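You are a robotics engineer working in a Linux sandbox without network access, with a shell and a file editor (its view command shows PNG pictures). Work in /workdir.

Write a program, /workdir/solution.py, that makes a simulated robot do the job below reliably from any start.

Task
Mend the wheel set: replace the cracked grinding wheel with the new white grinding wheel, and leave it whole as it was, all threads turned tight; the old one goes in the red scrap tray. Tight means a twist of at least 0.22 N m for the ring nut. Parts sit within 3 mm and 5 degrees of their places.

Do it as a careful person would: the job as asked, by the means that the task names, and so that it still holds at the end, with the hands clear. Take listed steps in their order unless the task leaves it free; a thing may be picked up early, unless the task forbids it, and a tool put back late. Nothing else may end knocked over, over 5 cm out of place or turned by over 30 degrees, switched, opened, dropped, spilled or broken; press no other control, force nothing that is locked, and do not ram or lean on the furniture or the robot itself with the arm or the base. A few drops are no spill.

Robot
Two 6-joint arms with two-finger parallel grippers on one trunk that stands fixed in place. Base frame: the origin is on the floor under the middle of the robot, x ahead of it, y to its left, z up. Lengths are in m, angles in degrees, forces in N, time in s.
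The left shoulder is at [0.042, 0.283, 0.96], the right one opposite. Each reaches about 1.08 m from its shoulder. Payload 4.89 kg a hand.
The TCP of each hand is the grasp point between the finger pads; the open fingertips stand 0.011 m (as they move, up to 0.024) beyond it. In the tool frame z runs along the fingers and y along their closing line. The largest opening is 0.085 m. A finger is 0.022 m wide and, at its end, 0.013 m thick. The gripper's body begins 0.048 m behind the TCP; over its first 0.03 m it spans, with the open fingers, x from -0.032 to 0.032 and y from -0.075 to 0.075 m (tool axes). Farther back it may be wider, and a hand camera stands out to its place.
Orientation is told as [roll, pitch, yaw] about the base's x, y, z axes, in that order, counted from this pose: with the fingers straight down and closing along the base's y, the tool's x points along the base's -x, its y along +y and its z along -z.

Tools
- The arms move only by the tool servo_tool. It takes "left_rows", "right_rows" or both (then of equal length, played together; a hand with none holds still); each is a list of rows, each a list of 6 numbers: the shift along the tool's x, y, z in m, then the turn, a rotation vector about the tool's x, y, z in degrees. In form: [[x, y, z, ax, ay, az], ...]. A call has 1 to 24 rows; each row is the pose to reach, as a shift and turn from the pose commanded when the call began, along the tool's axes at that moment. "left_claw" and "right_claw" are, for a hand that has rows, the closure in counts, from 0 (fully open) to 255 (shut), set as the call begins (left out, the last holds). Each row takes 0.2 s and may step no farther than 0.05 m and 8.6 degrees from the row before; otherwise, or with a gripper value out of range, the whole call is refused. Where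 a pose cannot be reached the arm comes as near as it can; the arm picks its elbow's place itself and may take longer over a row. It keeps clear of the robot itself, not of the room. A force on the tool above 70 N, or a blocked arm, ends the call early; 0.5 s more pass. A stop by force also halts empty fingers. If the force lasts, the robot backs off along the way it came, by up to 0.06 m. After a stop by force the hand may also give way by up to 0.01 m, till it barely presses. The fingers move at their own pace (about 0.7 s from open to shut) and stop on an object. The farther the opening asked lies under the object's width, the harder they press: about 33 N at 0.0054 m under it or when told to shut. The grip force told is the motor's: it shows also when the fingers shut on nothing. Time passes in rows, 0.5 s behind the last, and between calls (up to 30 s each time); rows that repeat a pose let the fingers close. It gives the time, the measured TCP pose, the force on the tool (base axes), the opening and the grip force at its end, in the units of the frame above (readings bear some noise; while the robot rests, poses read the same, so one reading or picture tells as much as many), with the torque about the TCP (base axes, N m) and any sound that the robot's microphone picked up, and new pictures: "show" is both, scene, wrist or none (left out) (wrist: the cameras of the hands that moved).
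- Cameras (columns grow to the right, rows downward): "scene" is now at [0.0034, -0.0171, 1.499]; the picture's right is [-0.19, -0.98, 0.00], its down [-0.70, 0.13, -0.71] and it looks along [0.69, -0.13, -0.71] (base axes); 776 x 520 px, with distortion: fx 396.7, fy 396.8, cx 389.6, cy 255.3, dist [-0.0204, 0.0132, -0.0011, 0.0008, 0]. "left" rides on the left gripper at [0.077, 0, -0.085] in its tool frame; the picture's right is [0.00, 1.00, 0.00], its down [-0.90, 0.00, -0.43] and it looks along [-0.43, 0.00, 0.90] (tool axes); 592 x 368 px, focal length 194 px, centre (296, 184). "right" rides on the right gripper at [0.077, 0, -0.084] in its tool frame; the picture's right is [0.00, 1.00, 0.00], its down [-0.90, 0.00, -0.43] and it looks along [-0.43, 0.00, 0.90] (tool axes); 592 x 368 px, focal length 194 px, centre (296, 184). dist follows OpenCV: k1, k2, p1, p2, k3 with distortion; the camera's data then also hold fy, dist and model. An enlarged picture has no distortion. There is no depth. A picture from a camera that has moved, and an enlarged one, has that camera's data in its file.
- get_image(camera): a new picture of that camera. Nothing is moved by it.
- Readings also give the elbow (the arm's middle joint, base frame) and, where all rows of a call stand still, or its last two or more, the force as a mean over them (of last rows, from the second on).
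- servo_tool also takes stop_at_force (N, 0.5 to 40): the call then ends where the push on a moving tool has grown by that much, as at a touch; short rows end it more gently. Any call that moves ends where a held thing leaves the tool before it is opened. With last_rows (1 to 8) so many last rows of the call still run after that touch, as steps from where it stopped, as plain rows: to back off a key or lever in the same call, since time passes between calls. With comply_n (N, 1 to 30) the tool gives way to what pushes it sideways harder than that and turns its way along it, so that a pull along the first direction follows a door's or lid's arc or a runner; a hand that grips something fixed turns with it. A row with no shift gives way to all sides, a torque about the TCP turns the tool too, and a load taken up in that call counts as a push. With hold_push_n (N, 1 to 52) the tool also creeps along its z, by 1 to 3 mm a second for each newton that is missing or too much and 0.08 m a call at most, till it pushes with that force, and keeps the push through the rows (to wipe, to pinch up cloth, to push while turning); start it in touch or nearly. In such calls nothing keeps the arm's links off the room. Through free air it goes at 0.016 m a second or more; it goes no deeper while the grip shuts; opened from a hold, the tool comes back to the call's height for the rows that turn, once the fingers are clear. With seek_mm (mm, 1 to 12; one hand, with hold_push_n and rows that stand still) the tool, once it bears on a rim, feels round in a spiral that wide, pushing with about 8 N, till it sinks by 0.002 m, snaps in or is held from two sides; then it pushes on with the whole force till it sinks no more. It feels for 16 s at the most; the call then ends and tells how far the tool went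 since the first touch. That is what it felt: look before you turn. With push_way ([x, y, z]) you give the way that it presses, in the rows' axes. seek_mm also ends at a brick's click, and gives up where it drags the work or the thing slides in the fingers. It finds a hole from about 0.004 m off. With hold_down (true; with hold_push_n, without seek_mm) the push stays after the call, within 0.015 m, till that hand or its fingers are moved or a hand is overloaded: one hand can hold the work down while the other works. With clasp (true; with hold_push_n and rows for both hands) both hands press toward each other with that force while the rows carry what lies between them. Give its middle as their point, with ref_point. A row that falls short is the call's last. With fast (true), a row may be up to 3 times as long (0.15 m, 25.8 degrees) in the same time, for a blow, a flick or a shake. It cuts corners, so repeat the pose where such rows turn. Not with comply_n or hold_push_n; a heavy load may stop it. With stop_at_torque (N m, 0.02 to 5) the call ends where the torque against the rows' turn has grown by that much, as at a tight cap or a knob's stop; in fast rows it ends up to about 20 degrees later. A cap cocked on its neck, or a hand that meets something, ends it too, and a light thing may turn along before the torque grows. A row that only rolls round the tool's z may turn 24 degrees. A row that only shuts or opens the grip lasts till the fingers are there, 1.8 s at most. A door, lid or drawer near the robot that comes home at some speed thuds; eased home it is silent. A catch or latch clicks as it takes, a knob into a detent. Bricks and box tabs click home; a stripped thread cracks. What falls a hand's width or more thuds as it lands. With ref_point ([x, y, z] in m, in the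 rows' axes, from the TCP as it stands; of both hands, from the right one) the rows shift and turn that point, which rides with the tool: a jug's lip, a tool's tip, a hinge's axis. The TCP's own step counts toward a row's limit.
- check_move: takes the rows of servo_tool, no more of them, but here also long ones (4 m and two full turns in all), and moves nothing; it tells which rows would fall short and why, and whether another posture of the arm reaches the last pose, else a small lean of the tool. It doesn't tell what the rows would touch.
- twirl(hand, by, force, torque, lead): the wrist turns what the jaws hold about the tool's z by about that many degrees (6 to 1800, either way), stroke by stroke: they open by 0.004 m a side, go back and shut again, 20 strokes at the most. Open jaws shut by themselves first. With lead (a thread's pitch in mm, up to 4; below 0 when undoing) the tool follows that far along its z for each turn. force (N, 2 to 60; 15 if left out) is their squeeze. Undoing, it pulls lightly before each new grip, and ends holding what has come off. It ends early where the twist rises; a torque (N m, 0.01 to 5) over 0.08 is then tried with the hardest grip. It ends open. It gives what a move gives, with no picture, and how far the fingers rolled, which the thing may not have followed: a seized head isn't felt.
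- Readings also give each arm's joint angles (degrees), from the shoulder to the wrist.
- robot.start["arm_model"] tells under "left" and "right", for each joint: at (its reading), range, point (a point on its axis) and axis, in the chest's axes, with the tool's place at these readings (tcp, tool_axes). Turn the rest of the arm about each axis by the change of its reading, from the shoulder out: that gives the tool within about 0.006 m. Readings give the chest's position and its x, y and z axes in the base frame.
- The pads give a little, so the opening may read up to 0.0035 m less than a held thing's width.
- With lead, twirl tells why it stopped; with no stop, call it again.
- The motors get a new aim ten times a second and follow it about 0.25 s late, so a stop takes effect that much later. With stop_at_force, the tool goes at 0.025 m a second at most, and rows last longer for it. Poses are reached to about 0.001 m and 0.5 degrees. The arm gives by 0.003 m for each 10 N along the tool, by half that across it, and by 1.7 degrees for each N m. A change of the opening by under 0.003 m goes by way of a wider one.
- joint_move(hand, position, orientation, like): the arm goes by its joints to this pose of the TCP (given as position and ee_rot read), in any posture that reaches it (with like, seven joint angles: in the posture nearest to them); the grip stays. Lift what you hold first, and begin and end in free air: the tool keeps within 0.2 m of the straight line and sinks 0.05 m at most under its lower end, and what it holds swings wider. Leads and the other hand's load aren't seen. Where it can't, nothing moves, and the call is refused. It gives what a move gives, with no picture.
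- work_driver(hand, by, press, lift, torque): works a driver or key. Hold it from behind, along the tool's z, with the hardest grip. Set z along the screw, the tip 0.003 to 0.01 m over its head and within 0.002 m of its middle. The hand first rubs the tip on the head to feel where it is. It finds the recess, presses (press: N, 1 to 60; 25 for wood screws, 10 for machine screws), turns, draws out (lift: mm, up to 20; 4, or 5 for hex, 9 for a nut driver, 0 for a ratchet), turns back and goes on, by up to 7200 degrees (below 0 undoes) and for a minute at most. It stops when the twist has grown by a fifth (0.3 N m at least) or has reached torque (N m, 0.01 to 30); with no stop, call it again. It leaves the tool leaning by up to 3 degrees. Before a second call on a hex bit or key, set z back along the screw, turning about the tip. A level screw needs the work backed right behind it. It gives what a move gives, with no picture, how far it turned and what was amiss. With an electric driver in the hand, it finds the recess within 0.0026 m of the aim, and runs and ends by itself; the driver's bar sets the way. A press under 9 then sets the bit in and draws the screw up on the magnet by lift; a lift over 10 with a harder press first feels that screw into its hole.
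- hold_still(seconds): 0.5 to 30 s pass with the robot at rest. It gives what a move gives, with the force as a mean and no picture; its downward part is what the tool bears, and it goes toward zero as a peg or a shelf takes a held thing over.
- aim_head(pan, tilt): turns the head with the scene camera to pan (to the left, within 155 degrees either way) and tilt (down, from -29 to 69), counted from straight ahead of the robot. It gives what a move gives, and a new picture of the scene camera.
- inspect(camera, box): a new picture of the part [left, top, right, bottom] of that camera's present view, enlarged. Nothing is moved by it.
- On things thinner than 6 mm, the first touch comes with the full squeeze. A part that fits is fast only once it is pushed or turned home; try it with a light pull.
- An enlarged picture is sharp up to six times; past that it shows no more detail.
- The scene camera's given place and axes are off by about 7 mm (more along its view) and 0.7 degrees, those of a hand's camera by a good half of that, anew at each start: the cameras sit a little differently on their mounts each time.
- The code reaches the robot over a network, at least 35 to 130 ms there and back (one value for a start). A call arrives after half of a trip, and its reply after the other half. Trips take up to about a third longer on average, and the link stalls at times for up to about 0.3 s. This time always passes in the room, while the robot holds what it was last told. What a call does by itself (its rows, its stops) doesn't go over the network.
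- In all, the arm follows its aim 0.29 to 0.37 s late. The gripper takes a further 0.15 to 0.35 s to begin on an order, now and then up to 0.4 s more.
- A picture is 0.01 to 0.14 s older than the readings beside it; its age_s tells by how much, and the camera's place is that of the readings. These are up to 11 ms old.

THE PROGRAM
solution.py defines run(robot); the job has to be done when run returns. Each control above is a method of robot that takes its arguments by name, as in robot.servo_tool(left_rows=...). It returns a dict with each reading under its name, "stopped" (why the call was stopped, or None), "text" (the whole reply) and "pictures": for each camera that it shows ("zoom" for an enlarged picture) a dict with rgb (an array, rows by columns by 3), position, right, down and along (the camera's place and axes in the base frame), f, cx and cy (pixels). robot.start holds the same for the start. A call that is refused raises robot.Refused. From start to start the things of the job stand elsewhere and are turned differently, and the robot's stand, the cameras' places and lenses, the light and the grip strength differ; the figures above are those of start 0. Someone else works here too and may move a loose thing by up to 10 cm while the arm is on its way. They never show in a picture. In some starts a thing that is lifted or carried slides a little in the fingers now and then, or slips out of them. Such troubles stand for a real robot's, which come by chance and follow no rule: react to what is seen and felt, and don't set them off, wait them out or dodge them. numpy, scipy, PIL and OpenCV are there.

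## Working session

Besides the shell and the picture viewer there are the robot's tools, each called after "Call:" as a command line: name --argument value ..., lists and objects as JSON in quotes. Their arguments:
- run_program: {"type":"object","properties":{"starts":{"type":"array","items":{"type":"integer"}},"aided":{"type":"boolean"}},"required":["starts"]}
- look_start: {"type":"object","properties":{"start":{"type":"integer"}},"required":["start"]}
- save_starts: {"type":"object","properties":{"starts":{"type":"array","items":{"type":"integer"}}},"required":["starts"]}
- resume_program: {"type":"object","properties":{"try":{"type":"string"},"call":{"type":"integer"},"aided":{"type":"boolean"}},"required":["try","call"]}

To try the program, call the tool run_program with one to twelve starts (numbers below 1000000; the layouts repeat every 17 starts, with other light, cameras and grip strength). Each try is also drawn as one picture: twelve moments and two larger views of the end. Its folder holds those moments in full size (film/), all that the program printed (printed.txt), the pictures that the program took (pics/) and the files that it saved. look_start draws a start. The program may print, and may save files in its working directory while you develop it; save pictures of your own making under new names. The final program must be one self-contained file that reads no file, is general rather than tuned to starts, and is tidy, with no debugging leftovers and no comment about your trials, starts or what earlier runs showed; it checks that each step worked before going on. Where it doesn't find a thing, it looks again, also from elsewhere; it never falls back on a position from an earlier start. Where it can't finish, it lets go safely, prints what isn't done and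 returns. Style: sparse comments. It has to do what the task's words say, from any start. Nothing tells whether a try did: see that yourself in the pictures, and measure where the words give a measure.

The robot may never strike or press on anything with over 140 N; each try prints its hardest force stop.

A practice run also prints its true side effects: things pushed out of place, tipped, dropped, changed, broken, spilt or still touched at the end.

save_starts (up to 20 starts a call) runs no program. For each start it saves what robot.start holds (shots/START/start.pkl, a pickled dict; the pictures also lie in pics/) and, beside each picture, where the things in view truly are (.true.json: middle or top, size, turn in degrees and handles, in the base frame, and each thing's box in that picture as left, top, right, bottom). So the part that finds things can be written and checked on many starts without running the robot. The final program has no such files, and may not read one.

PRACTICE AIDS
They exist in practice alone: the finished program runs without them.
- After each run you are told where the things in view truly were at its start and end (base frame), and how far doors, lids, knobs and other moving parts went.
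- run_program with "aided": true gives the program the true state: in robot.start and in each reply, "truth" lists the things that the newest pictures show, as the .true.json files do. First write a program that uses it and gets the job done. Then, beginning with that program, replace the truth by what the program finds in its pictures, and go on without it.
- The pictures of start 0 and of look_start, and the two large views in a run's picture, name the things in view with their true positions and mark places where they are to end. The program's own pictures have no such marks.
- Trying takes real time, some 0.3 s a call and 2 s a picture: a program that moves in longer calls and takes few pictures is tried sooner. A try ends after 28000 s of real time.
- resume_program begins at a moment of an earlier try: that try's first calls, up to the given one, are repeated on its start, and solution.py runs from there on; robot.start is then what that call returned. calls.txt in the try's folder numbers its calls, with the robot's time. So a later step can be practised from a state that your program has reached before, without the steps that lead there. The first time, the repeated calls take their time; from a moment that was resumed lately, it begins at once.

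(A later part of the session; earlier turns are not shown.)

View /workdir/pics/m0.png

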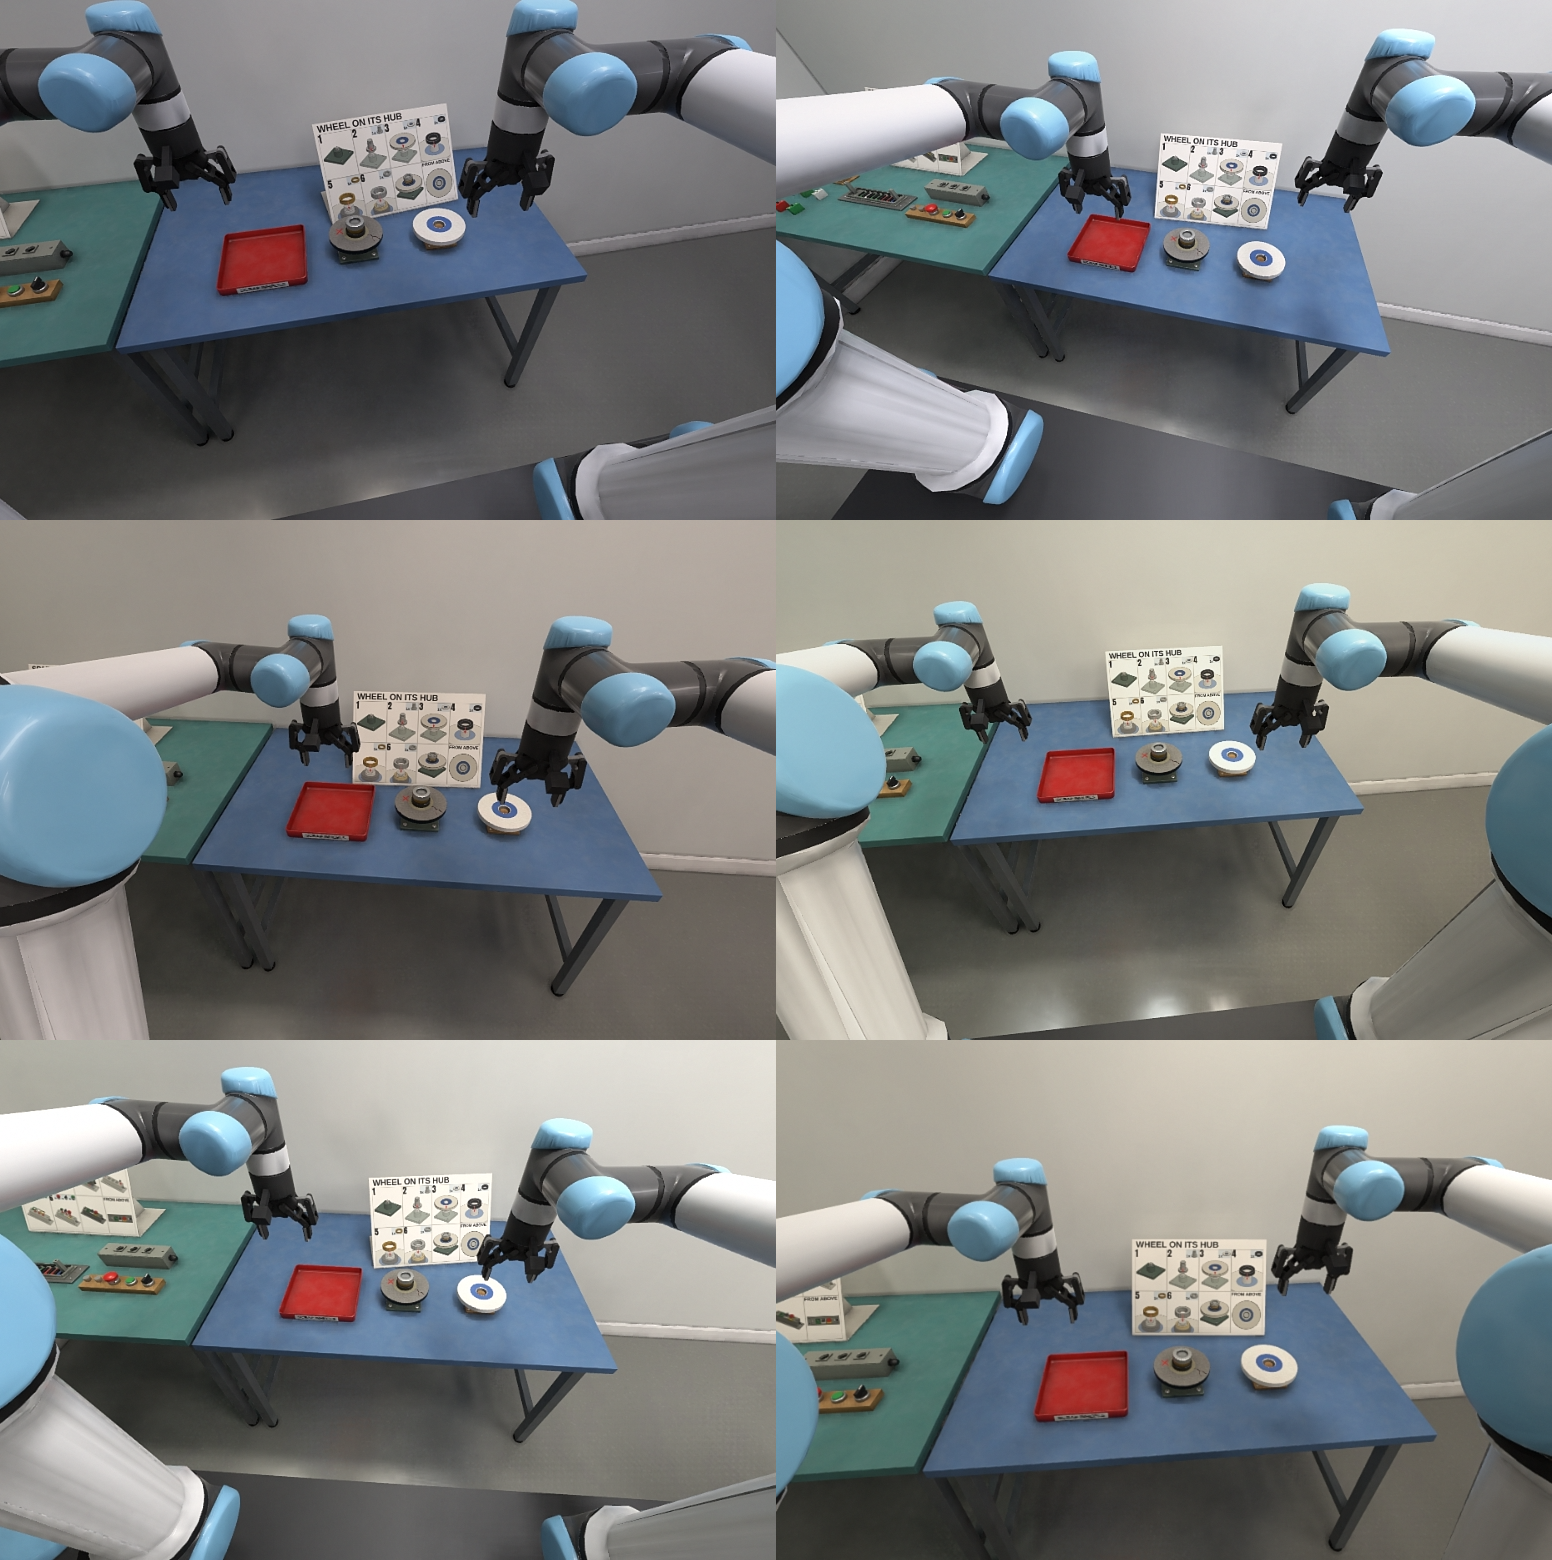

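View /workdir/pics/m1.png

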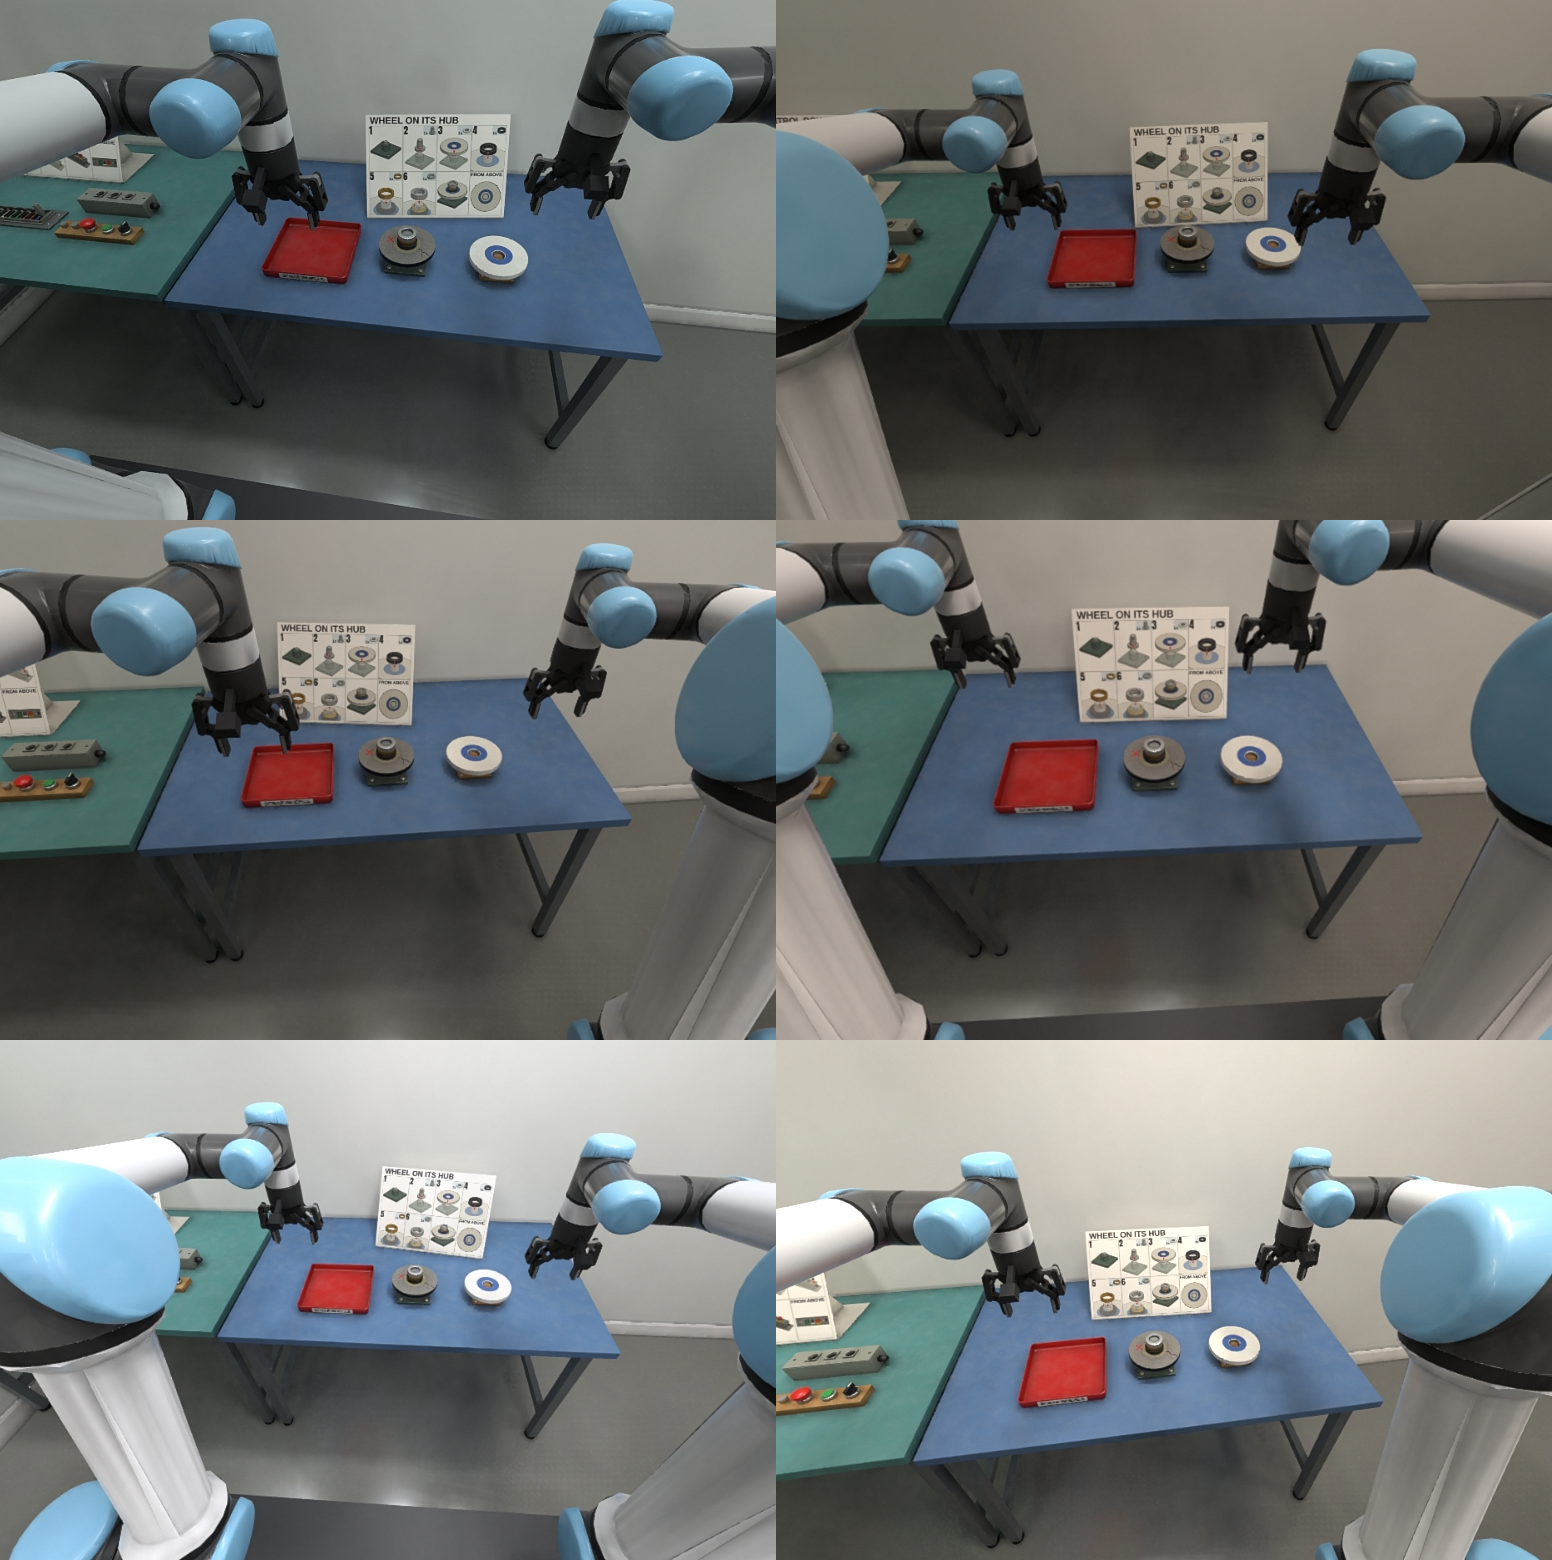

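View /workdir/pics/m2.png

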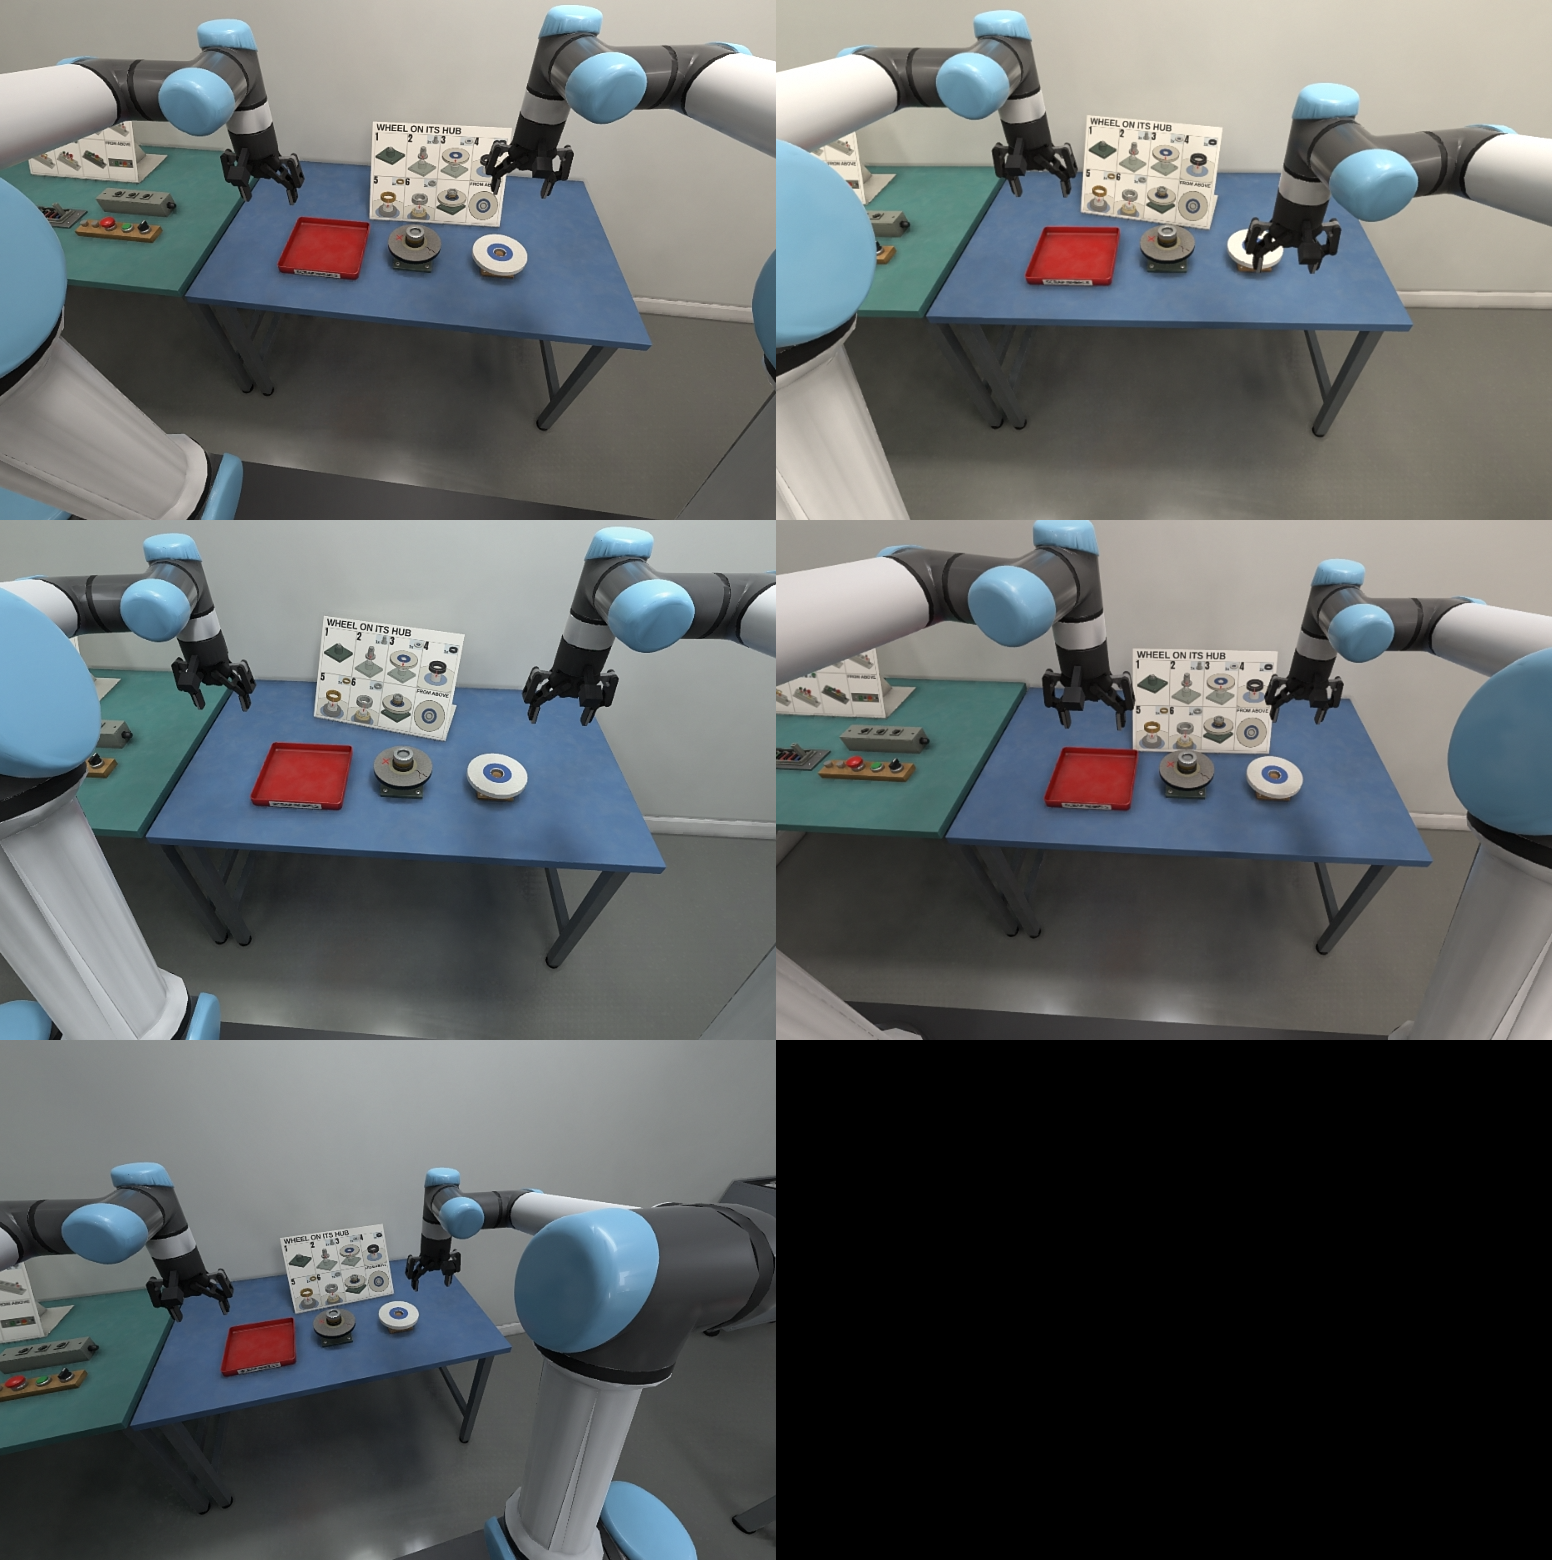

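```bash
cd /workdir; python3 -c "
import pickle,json
for i in range(17):
    s=pickle.load(open(f'shots/{i}/start.pkl','rb'))
    T={}
    for c in ['scene','left','right']:
        for t in json.load(open(f'shots/{i}/pics/000_{c}.true.json'))['things']: T[t['name']]=t
    print(i,s['left_position'],s['right_position'],s['head pan, tilt'],s['chest position'])
    for n,t in sorted(T.items()):
        if n!='wheel scrap': print('    ',n,t.get('centre'),t['size'],t['yaw'],t.get('foot_top_z'))
"
```

```text
0 [0.6032, 0.2142, 1.095] [0.4778, -0.2932, 1.0992] [-10.8, 45.1] [0.0001, -0.0, 0.9598]
     cracked grinding wheel [0.818, -0.07, 0.779] [0.15, 0.15, 0.015] -90.0 [0.772, 0.787]
     red scrap tray [0.818, 0.19, 0.735] [0.23, 0.22, 0.03] -90.0 [0.72, 0.75]
     ring nut [0.818, -0.07, 0.819] [0.05, 0.05, 0.015] -90.0 [0.811, 0.826]
     spacer ring [0.818, -0.07, 0.805] [0.044, 0.044, 0.011] -90.0 [0.8, 0.811]
     wheel flange [0.818, -0.07, 0.793] [0.054, 0.054, 0.013] -90.0 [0.787, 0.8]
     wheel hub [0.818, -0.07, 0.791] [0.054, 0.054, 0.058] -90.0 [0.762, 0.82]
     white grinding wheel [0.818, -0.31, 0.767] [0.15, 0.15, 0.015] -90.0 [0.76, 0.775]
1 [0.4978, 0.2579, 1.059] [0.5873, -0.2161, 1.0985] [11.9, 47.5] [0.0001, 0.0, 0.9602]
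     cracked grinding wheel [0.718, 0.08, 0.779] [0.15, 0.15, 0.015] -90.0 [0.772, 0.787]
     red scrap tray [0.718, 0.34, 0.735] [0.23, 0.22, 0.03] -90.0 [0.72, 0.75]
     ring nut [0.718, 0.08, 0.819] [0.05, 0.05, 0.015] -90.0 [0.811, 0.826]
     spacer ring [0.718, 0.08, 0.805] [0.044, 0.044, 0.011] -90.0 [0.8, 0.811]
     wheel flange [0.718, 0.08, 0.793] [0.054, 0.054, 0.013] -90.0 [0.787, 0.8]
     wheel hub [0.718, 0.08, 0.791] [0.054, 0.054, 0.058] -90.0 [0.762, 0.82]
     white grinding wheel [0.718, -0.16, 0.767] [0.15, 0.15, 0.015] -90.0 [0.76, 0.775]
2 [0.6622, 0.1945, 1.0315] [0.5233, -0.2, 1.0743] [4.5, 37.9] [0.0, 0.0, 0.9601]
     cracked grinding wheel [0.818, -0.02, 0.779] [0.15, 0.15, 0.015] -90.0 [0.772, 0.787]
     red scrap tray [0.818, 0.24, 0.735] [0.23, 0.22, 0.03] -90.0 [0.72, 0.75]
     ring nut [0.818, -0.02, 0.819] [0.05, 0.05, 0.015] -90.0 [0.811, 0.826]
     spacer ring [0.818, -0.02, 0.805] [0.044, 0.044, 0.011] -90.0 [0.8, 0.811]
     wheel flange [0.818, -0.02, 0.793] [0.054, 0.054, 0.013] -90.0 [0.787, 0.8]
     wheel hub [0.818, -0.02, 0.791] [0.054, 0.054, 0.058] -90.0 [0.762, 0.82]
     white grinding wheel [0.818, -0.26, 0.767] [0.15, 0.15, 0.015] -90.0 [0.76, 0.775]
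3 [0.7223, 0.312, 1.0006] [0.5696, -0.31, 1.0535] [-6.0, 43.1] [0.0001, 0.0001, 0.9599]
     cracked grinding wheel [0.868, -0.07, 0.779] [0.15, 0.15, 0.015] -90.0 [0.772, 0.787]
     red scrap tray [0.868, 0.19, 0.735] [0.23, 0.22, 0.03] -90.0 [0.72, 0.75]
     ring nut [0.868, -0.07, 0.819] [0.05, 0.05, 0.015] -90.0 [0.811, 0.826]
     spacer ring [0.868, -0.07, 0.805] [0.044, 0.044, 0.011] -90.0 [0.8, 0.811]
     wheel flange [0.868, -0.07, 0.793] [0.054, 0.054, 0.013] -90.0 [0.787, 0.8]
     wheel hub [0.868, -0.07, 0.791] [0.054, 0.054, 0.058] -90.0 [0.762, 0.82]
     white grinding wheel [0.868, -0.31, 0.767] [0.15, 0.15, 0.015] -90.0 [0.76, 0.775]
4 [0.5652, 0.2498, 1.0725] [0.5119, -0.2286, 1.0343] [3.2, 46.2] [0.0001, -0.0002, 0.9599]
     cracked grinding wheel [0.718, -0.02, 0.779] [0.15, 0.15, 0.015] -90.0 [0.772, 0.787]
     red scrap tray [0.718, 0.24, 0.735] [0.23, 0.22, 0.03] -90.0 [0.72, 0.75]
     ring nut [0.718, -0.02, 0.819] [0.05, 0.05, 0.015] -90.0 [0.811, 0.826]
     spacer ring [0.718, -0.02, 0.805] [0.044, 0.044, 0.011] -90.0 [0.8, 0.811]
     wheel flange [0.718, -0.02, 0.793] [0.054, 0.054, 0.013] -90.0 [0.787, 0.8]
     wheel hub [0.718, -0.02, 0.791] [0.054, 0.054, 0.058] -90.0 [0.762, 0.82]
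     white grinding wheel [0.718, -0.26, 0.767] [0.15, 0.15, 0.015] -90.0 [0.76, 0.775]
5 [0.6412, 0.1646, 1.0557] [0.6426, -0.3457, 1.0978] [-4.7, 34.0] [0.0001, 0.0, 0.9601]
     cracked grinding wheel [0.768, -0.12, 0.779] [0.15, 0.15, 0.015] -90.0 [0.772, 0.787]
     red scrap tray [0.768, 0.14, 0.735] [0.23, 0.22, 0.03] -90.0 [0.72, 0.75]
     ring nut [0.768, -0.12, 0.819] [0.05, 0.05, 0.015] -90.0 [0.811, 0.826]
     spacer ring [0.768, -0.12, 0.805] [0.044, 0.044, 0.011] -90.0 [0.8, 0.811]
     wheel flange [0.768, -0.12, 0.793] [0.054, 0.054, 0.013] -90.0 [0.787, 0.8]
     wheel hub [0.768, -0.12, 0.791] [0.054, 0.054, 0.058] -90.0 [0.762, 0.82]
     white grinding wheel [0.768, -0.36, 0.767] [0.15, 0.15, 0.015] -90.0 [0.76, 0.775]
6 [0.4956, 0.2614, 1.0709] [0.5661, -0.2026, 1.0854] [8.6, 44.4] [0.0001, -0.0, 0.9599]
     cracked grinding wheel [0.768, 0.08, 0.779] [0.15, 0.15, 0.015] -90.0 [0.772, 0.787]
     red scrap tray [0.768, 0.34, 0.735] [0.23, 0.22, 0.03] -90.0 [0.72, 0.75]
     ring nut [0.768, 0.08, 0.819] [0.05, 0.05, 0.015] -90.0 [0.811, 0.826]
     spacer ring [0.768, 0.08, 0.805] [0.044, 0.044, 0.011] -90.0 [0.8, 0.811]
     wheel flange [0.768, 0.08, 0.793] [0.054, 0.054, 0.013] -90.0 [0.787, 0.8]
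     wheel hub [0.768, 0.08, 0.791] [0.054, 0.054, 0.058] -90.0 [0.762, 0.82]
     white grinding wheel [0.768, -0.16, 0.767] [0.15, 0.15, 0.015] -90.0 [0.76, 0.775]
7 [0.6808, 0.2649, 0.9973] [0.5458, -0.2872, 1.0587] [-1.0, 41.5] [0.0002, 0.0003, 0.9601]
     cracked grinding wheel [0.868, -0.07, 0.779] [0.15, 0.15, 0.015] -90.0 [0.772, 0.787]
     red scrap tray [0.868, 0.19, 0.735] [0.23, 0.22, 0.03] -90.0 [0.72, 0.75]
     ring nut [0.868, -0.07, 0.819] [0.05, 0.05, 0.015] -90.0 [0.811, 0.826]
     spacer ring [0.868, -0.07, 0.805] [0.044, 0.044, 0.011] -90.0 [0.8, 0.811]
     wheel flange [0.868, -0.07, 0.793] [0.054, 0.054, 0.013] -90.0 [0.787, 0.8]
     wheel hub [0.868, -0.07, 0.791] [0.054, 0.054, 0.058] -90.0 [0.762, 0.82]
     white grinding wheel [0.868, -0.31, 0.767] [0.15, 0.15, 0.015] -90.0 [0.76, 0.775]
8 [0.5375, 0.1591, 1.091] [0.684, -0.4004, 1.0285] [-4.7, 42.3] [-0.0001, 0.0001, 0.96]
     cracked grinding wheel [0.868, -0.07, 0.779] [0.15, 0.15, 0.015] -90.0 [0.772, 0.787]
     ring nut [0.868, -0.07, 0.819] [0.05, 0.05, 0.015] -90.0 [0.811, 0.826]
     spacer ring [0.868, -0.07, 0.805] [0.044, 0.044, 0.011] -90.0 [0.8, 0.811]
     wheel flange [0.868, -0.07, 0.793] [0.054, 0.054, 0.013] -90.0 [0.787, 0.8]
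     wheel hub [0.868, -0.07, 0.791] [0.054, 0.054, 0.058] -90.0 [0.762, 0.82]
     white grinding wheel [0.868, -0.31, 0.767] [0.15, 0.15, 0.015] -90.0 [0.76, 0.775]
9 [0.6977, 0.3033, 1.0275] [0.6451, -0.2368, 1.0789] [-3.1, 47.4] [-0.0001, 0.0002, 0.96]
     cracked grinding wheel [0.718, -0.02, 0.779] [0.15, 0.15, 0.015] -90.0 [0.772, 0.787]
     red scrap tray [0.718, 0.24, 0.735] [0.23, 0.22, 0.03] -90.0 [0.72, 0.75]
     ring nut [0.718, -0.02, 0.819] [0.05, 0.05, 0.015] -90.0 [0.811, 0.826]
     spacer ring [0.718, -0.02, 0.805] [0.044, 0.044, 0.011] -90.0 [0.8, 0.811]
     wheel flange [0.718, -0.02, 0.793] [0.054, 0.054, 0.013] -90.0 [0.787, 0.8]
     wheel hub [0.718, -0.02, 0.791] [0.054, 0.054, 0.058] -90.0 [0.762, 0.82]
     white grinding wheel [0.718, -0.26, 0.767] [0.15, 0.15, 0.015] -90.0 [0.76, 0.775]
10 [0.6702, 0.2865, 1.036] [0.5976, -0.3305, 1.0106] [3.3, 44.2] [-0.0, 0.0001, 0.9601]
     cracked grinding wheel [0.818, -0.02, 0.779] [0.15, 0.15, 0.015] -90.0 [0.772, 0.787]
     red scrap tray [0.818, 0.24, 0.735] [0.23, 0.22, 0.03] -90.0 [0.72, 0.75]
     ring nut [0.818, -0.02, 0.819] [0.05, 0.05, 0.015] -90.0 [0.811, 0.826]
     spacer ring [0.818, -0.02, 0.805] [0.044, 0.044, 0.011] -90.0 [0.8, 0.811]
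     wheel flange [0.818, -0.02, 0.793] [0.054, 0.054, 0.013] -90.0 [0.787, 0.8]
     wheel hub [0.818, -0.02, 0.791] [0.054, 0.054, 0.058] -90.0 [0.762, 0.82]
     white grinding wheel [0.818, -0.26, 0.767] [0.15, 0.15, 0.015] -90.0 [0.76, 0.775]
11 [0.5902, 0.1877, 1.0698] [0.6775, -0.3913, 1.0315] [-8.1, 36.8] [-0.0, 0.0, 0.96]
     cracked grinding wheel [0.718, -0.07, 0.779] [0.15, 0.15, 0.015] -90.0 [0.772, 0.787]
     red scrap tray [0.718, 0.19, 0.735] [0.23, 0.22, 0.03] -90.0 [0.72, 0.75]
     ring nut [0.718, -0.07, 0.819] [0.05, 0.05, 0.015] -90.0 [0.811, 0.826]
     spacer ring [0.718, -0.07, 0.805] [0.044, 0.044, 0.011] -90.0 [0.8, 0.811]
     wheel flange [0.718, -0.07, 0.793] [0.054, 0.054, 0.013] -90.0 [0.787, 0.8]
     wheel hub [0.718, -0.07, 0.791] [0.054, 0.054, 0.058] -90.0 [0.762, 0.82]
     white grinding wheel [0.718, -0.31, 0.767] [0.15, 0.15, 0.015] -90.0 [0.76, 0.775]
12 [0.5632, 0.3161, 1.0654] [0.6207, -0.1691, 1.086] [7.4, 44.9] [0.0002, -0.0001, 0.96]
     cracked grinding wheel [0.768, 0.03, 0.779] [0.15, 0.15, 0.015] -90.0 [0.772, 0.787]
     red scrap tray [0.768, 0.29, 0.735] [0.23, 0.22, 0.03] -90.0 [0.72, 0.75]
     ring nut [0.768, 0.03, 0.819] [0.05, 0.05, 0.015] -90.0 [0.811, 0.826]
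     spacer ring [0.768, 0.03, 0.805] [0.044, 0.044, 0.011] -90.0 [0.8, 0.811]
     wheel flange [0.768, 0.03, 0.793] [0.054, 0.054, 0.013] -90.0 [0.787, 0.8]
     wheel hub [0.768, 0.03, 0.791] [0.054, 0.054, 0.058] -90.0 [0.762, 0.82]
     white grinding wheel [0.768, -0.21, 0.767] [0.15, 0.15, 0.015] -90.0 [0.76, 0.775]
13 [0.6716, 0.2638, 1.0772] [0.5297, -0.1838, 1.0211] [2.3, 41.9] [0.0, -0.0002, 0.9602]
     cracked grinding wheel [0.868, 0.03, 0.779] [0.15, 0.15, 0.015] -90.0 [0.772, 0.787]
     red scrap tray [0.868, 0.29, 0.735] [0.23, 0.22, 0.03] -90.0 [0.72, 0.75]
     ring nut [0.868, 0.03, 0.819] [0.05, 0.05, 0.015] -90.0 [0.811, 0.826]
     spacer ring [0.868, 0.03, 0.805] [0.044, 0.044, 0.011] -90.0 [0.8, 0.811]
     wheel flange [0.868, 0.03, 0.793] [0.054, 0.054, 0.013] -90.0 [0.787, 0.8]
     wheel hub [0.868, 0.03, 0.791] [0.054, 0.054, 0.058] -90.0 [0.762, 0.82]
     white grinding wheel [0.868, -0.21, 0.767] [0.15, 0.15, 0.015] -90.0 [0.76, 0.775]
14 [0.6629, 0.3921, 1.0278] [0.6248, -0.2536, 1.0566] [4.3, 44.7] [-0.0001, 0.0001, 0.9599]
     cracked grinding wheel [0.768, 0.03, 0.779] [0.15, 0.15, 0.015] -90.0 [0.772, 0.787]
     red scrap tray [0.768, 0.29, 0.735] [0.23, 0.22, 0.03] -90.0 [0.72, 0.75]
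     ring nut [0.768, 0.03, 0.819] [0.05, 0.05, 0.015] -90.0 [0.811, 0.826]
     spacer ring [0.768, 0.03, 0.805] [0.044, 0.044, 0.011] -90.0 [0.8, 0.811]
     wheel flange [0.768, 0.03, 0.793] [0.054, 0.054, 0.013] -90.0 [0.787, 0.8]
     wheel hub [0.768, 0.03, 0.791] [0.054, 0.054, 0.058] -90.0 [0.762, 0.82]
     white grinding wheel [0.768, -0.21, 0.767] [0.15, 0.15, 0.015] -90.0 [0.76, 0.775]
15 [0.539, 0.1541, 1.1022] [0.6889, -0.2434, 1.0219] [2.9, 44.2] [-0.0, -0.0001, 0.96]
     cracked grinding wheel [0.768, -0.02, 0.779] [0.15, 0.15, 0.015] -90.0 [0.772, 0.787]
     leaflet [1.002, -0.062, 0.853] [0.42, 0.193, 0.265] -88.0 [0.72, 0.985]
     red scrap tray [0.768, 0.24, 0.735] [0.23, 0.22, 0.03] -90.0 [0.72, 0.75]
     ring nut [0.768, -0.02, 0.819] [0.05, 0.05, 0.015] -90.0 [0.811, 0.826]
     spacer ring [0.768, -0.02, 0.805] [0.044, 0.044, 0.011] -90.0 [0.8, 0.811]
     wheel flange [0.768, -0.02, 0.793] [0.054, 0.054, 0.013] -90.0 [0.787, 0.8]
     wheel hub [0.768, -0.02, 0.791] [0.054, 0.054, 0.058] -90.0 [0.762, 0.82]
     white grinding wheel [0.768, -0.26, 0.767] [0.15, 0.15, 0.015] -90.0 [0.76, 0.775]
16 [0.6042, 0.2171, 1.0952] [0.6532, -0.3336, 1.0423] [-15.4, 36.3] [-0.0002, 0.0, 0.9601]
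     cracked grinding wheel [0.868, -0.07, 0.779] [0.15, 0.15, 0.015] -90.0 [0.772, 0.787]
     ring nut [0.868, -0.07, 0.819] [0.05, 0.05, 0.015] -90.0 [0.811, 0.826]
     spacer ring [0.868, -0.07, 0.805] [0.044, 0.044, 0.011] -90.0 [0.8, 0.811]
     wheel flange [0.868, -0.07, 0.793] [0.054, 0.054, 0.013] -90.0 [0.787, 0.8]
     wheel hub [0.868, -0.07, 0.791] [0.054, 0.054, 0.058] -90.0 [0.762, 0.82]
     white grinding wheel [0.868, -0.31, 0.767] [0.15, 0.15, 0.015] -90.0 [0.76, 0.775]
```

```bash
mkdir -p /workdir/dev; cd /workdir; cat > dev/base.py <<'EOF'
import numpy as np, cv2, time
from scipy.spatial.transform import Rotation as Rot
R0 = np.diag([-1.0, 1.0, -1.0])
def rot_of(rpy): return Rot.from_euler('xyz', rpy, degrees=True).as_matrix() @ R0
def rpy_of(R): return Rot.from_matrix(R @ R0.T).as_euler('xyz', degrees=True)
def project(pic, P):
    d = np.asarray(P, float) - pic['position']
    x, y, z = d @ pic['right'], d @ pic['down'], d @ pic['along']
    return np.stack([pic['cx'] + pic['f'] * x / z, pic['cy'] + pic.get('fy', pic['f']) * y / z], -1)
class Bot:
    def __init__(s, robot):
        s.r = robot; s.last = robot.start
    def pose(s, h): return np.array(s.last[h + '_position']), rot_of(s.last[h + '_ee_rot'])
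    def call(s, name, **kw):
        out = getattr(s.r, name)(**kw)
        if 'left_position' in out: s.last = out
        return out
    def rows(s, h, p, R, step=0.04, dang=7.0):
        p0, Rc = s.pose(h)
        d = Rc.T @ (np.array(p) - p0); rv = Rot.from_matrix(Rc.T @ R).as_rotvec(degrees=True)
        n = max(1, int(np.ceil(max(np.linalg.norm(d) / step, np.linalg.norm(rv) / dang))))
        return [list(map(float, np.r_[d, rv] * (i + 1) / n)) for i in range(n)]
    def go(s, h, p, R=None, claw=None, step=0.04, **kw):
        if R is None: R = s.pose(h)[1]
        while True:
            rows = s.rows(h, p, R, step)
            a = {h + '_rows': rows[:24]}
            if claw is not None: a[h + '_claw'] = claw
            out = s.call('servo_tool', **a, **kw)
            if len(rows) <= 24 or out['stopped']: return out
    def show(s, h, tag=''):
        o = s.last
        print(tag, h, 't', o['time_s'], 'p', o[h + '_position'], 'r', o[h + '_ee_rot'], 'F', o[h + '_contact_force'], 'T', o[h + '_wrist_torque'], 'w', o[h + '_grip_width'], 'g', o[h + '_grasp_force'], 'q', o[h + '_joint angles'], 'stop', o['stopped'])
def truth(o): return {t['name']: t for t in o['truth']}
EOF
cat dev/base.py > solution.py; cat >> solution.py <<'EOF'
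def run(robot):
    b = Bot(robot)
    print(type(robot.start['truth']), robot.start['truth'])
    c = np.array([0.718, -0.02, 0.79])
    sc = robot.start['pictures']['scene']
    for P, r in ((c, 45), (c + [0, -0.24, -0.02], 45), (c + [0.22, -0.05, 0.07], 85), (c + [0, 0.26, -0.06], 60)):
        u, v = project(sc, P)
        o = robot.inspect(camera='scene', box=[int(u - r * 1.4), int(v - r), int(u + r * 1.4), int(v + r)])
    print(o['text']); print({k: v for k, v in o['pictures']['zoom'].items() if k != 'rgb'}, o['pictures']['zoom']['rgb'].shape)
    o = b.go('right', c + [0, 0, 0.13], rot_of([0, 0, 0]), show='wrist'); print(o['text'])
    robot.inspect(camera='right', box=[196, 100, 396, 260])
    o = b.go('right', c + [-0.10, 0, 0.07], rot_of([0, -35, 0]), show='both'); b.show('right')
    robot.inspect(camera='right', box=[196, 100, 396, 260])
    o = b.go('right', c + [-0.05, -0.24, 0.13], rot_of([0, 0, 0]), show='wrist'); b.show('right')
    o = b.go('right', c + [-0.12, -0.24, 0.03], rot_of([0, -45, 0]), show='both'); b.show('right')
    robot.inspect(camera='right', box=[196, 100, 396, 260])
EOF
```

```text
(no output)
```

Call:
run_program --starts '[4]' --aided true

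```text
start 4: the program ran to its end; ended at 9 s after 11 calls; force stops 0; side effects: none; picture: runs/002_start4/film.png
truly, at the start (base frame, m): wheel hub middle [0.718, -0.02, 0.791], turned -90.0 degrees; white grinding wheel middle [0.718, -0.26, 0.767], turned -90.0 degrees; wheel flange middle [0.718, -0.02, 0.793], turned -90.0 degrees; spacer ring middle [0.718, -0.02, 0.805], turned -90.0 degrees; ring nut middle [0.718, -0.02, 0.819], turned -90.0 degrees; cracked grinding wheel middle [0.718, -0.02, 0.779], turned -90.0 degrees; wheel scrap top [0.718, 0.24, 0.724], turned -90.0 degrees; red scrap tray middle [0.718, 0.24, 0.735], turned -90.0 degrees
truly, at the end (base frame, m): wheel hub middle [0.718, -0.02, 0.791], turned -90.0 degrees; white grinding wheel middle [0.718, -0.26, 0.767], turned -90.0 degrees; wheel flange middle [0.718, -0.02, 0.793], turned -90.0 degrees; spacer ring middle [0.718, -0.02, 0.805], turned -90.0 degrees; ring nut middle [0.718, -0.02, 0.819], turned -90.0 degrees; cracked grinding wheel middle [0.718, -0.02, 0.779], turned -90.0 degrees; wheel scrap top [0.718, 0.24, 0.724], turned -90.0 degrees; red scrap tray middle [0.718, 0.24, 0.735], turned -90.0 degrees; leaflet middle [0.986, -0.101, 0.853], turned -80.0 degrees
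aw': -90.0, 'tilt': 0, 'foot_top_z': [0.76, 0.775]}, {'name': 'wheel flange', 'centre': [0.718, -0.02, 0.793], 'size': [0.054, 0.054, 0.013], 'yaw': -90.0, 'tilt': 0, 'foot_top_z': [0.787, 0.8]}, {'name': 'spacer ring', 'centre': [0.718, -0.02, 0.805], 'size': [0.044, 0.044, 0.011], 'yaw': -90.0, 'tilt': 0, 'foot_top_z': [0.8, 0.811]}, {'name': 'ring nut', 'centre': [0.718, -0.02, 0.819], 'size': [0.05, 0.05, 0.015], 'yaw': -90.0, 'tilt': 0, 'foot_top_z': [0.811, 0.826]}, {'name': 'cracked grinding wheel', 'centre': [0.718, -0.02, 0.779], 'size': [0.15, 0.15, 0.015], 'yaw': -90.0, 'tilt': 0, 'foot_top_z': [0.772, 0.787]}, {'name': 'wheel scrap', 'top': [0.718, 0.24, 0.724], 'size': [0.224, 0.214], 'yaw': -90.0}, {'name': 'red scrap tray', 'centre': [0.718, 0.24, 0.735], 'size': [0.23, 0.22, 0.03], 'yaw': -90.0, 'tilt': 0, 'foot_top_z': [0.72, 0.75]}]
4.31 times; it has an f, cx and cy of its own
{'position': array([-1.0000e-04,  4.9000e-03,  1.5015e+00]), 'right': array([ 0.0566, -0.9984,  0.    ]), 'down': array([-0.7201, -0.0408, -0.6927]), 'along': array([ 0.6916,  0.0392, -0.7213]), 'f': 1409.2, 'cx': 651.1, 'cy': 251.7, 'age_s': 0.038} (519, 776, 3)
time_s: 2.7
left_position: [0.565, 0.2497, 1.0727]
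left_ee_rot: [0.0, 0.0, 0.0]
left_contact_force: [-0.6, 0.8, -0.3]
left_wrist_torque: [0.03, -0.01, -0.01]
left_grip_width: 0.0849
left_grasp_force: 0.1
left_joint angles: [4.1, 4.1, 0.0, 96.1, 100.2, 90.0, 4.1]
left_elbow: [0.0903, 0.4118, 1.3824]
right_position: [0.7173, -0.0189, 0.9206]
right_ee_rot: [-0.1, 0.1, 0.0]
right_contact_force: [-0.4, 0.4, 0.5]
right_wrist_torque: [0.0, -0.04, 0.01]
right_grip_width: 0.0852
right_grasp_force: 0.0
right_joint angles: [21.4, 41.9, 0.0, 64.9, 106.7, 90.1, 21.4]
right_elbow: [0.3218, -0.3121, 1.2764]
right joints allow a turn about the tool's z of: [150.0, -190.0]
chest position: [-0.0, -0.0002, 0.9599]
chest axes: [[1.0, 0.0001, 0.0001], [-0.0001, 1.0, 0.0], [-0.0001, 0.0, 1.0]]
head pan, tilt: [3.2, 46.2]
 right t 4.7 p [0.6189, -0.0218, 0.8597] r [0.2, -34.9, 0.0] F [-0.6, 0.2, -1.0] T [-0.03, 0.03, -0.01] w 0.0852 g 0.1 q [30.0, 33.5, 0.0, 108.3, 173.1, 106.4, 25.3] stop None
 right t 7.0 p [0.6673, -0.2614, 0.9202] r [0.4, -0.1, 0.0] F [0.4, -0.4, 0.9] T [0.02, -0.01, 0.0] w 0.0852 g 0.1 q [2.1, 23.4, 0.0, 95.3, 118.8, 89.6, 2.1] stop None
 right t 9.0 p [0.599, -0.2574, 0.8212] r [-0.6, -45.1, 0.5] F [0.0, -0.3, 0.9] T [-0.01, 0.03, -0.03] w 0.0852 g 0.2 q [4.5, 35.1, 0.0, 135.5, 215.5, 93.5, 2.9] stop None
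```

```bash
cd /workdir; ls -R runs/002_start4; cat runs/002_start4/calls.txt | cut -c1-200
cat > dev/mont.py <<'EOF'
import sys
from PIL import Image, ImageDraw
out=sys.argv[1]; cols=int(sys.argv[2]); sc=float(sys.argv[3]); fs=sys.argv[4:]
ims=[Image.open(f).convert('RGB') for f in fs]
ims=[i.resize((int(i.width*sc),int(i.height*sc)),Image.LANCZOS) for i in ims]
w=max(i.width for i in ims);h=max(i.height for i in ims)
W=Image.new('RGB',(w*cols,h*((len(ims)+cols-1)//cols)))
for j,im in enumerate(ims):
    ImageDraw.Draw(im).text((3,3),'/'.join(fs[j].split('/')[-3::2]),fill=(255,255,0))
    W.paste(im,((j%cols)*w,(j//cols)*h))
W.save(out)
EOF
```

```text
runs/002_start4:
calls.txt
film
film.png
pics
printed.txt
solution.py

runs/002_start4/film:
00_0s.png
01_0s.png
02_5s.png
03_5s.png
04_5s.png
05_5s.png
06_9s.png
07_9s.png
08_9s.png
09_9s.png
10_9s.png
11_9s.png

runs/002_start4/pics:
000_left.json
000_left.png
000_right.json
000_right.png
000_scene.json
000_scene.png
001_zoom.json
001_zoom.png
002_zoom.json
002_zoom.png
003_zoom.json
003_zoom.png
004_zoom.json
004_zoom.png
005_right.json
005_right.png
006_zoom.json
006_zoom.png
007_right.json
007_right.png
007_scene.json
007_scene.png
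008_zoom.json
008_zoom.png
009_right.json
009_right.png
010_right.json
010_right.png
010_scene.json
010_scene.png
011_zoom.json
011_zoom.png
1 0.1 s inspect
2 0.2 s inspect
3 0.3 s inspect
4 0.4 s inspect
5 2.7 s servo_tool
6 2.8 s inspect
7 4.7 s servo_tool
8 4.9 s inspect
9 7.0 s servo_tool
10 9.0 s servo_tool
11 9.2 s inspect
```

```bash
cd /workdir; P=runs/002_start4/pics; python3 dev/mont.py pics/a.png 2 1 $P/001_zoom.png $P/002_zoom.png $P/003_zoom.png $P/004_zoom.png;  python3 dev/mont.py pics/b.png 2 1.2 $P/005_right.png $P/006_zoom.png $P/007_right.png $P/008_zoom.png $P/010_right.png $P/011_zoom.png
```

```text
(no output)
```

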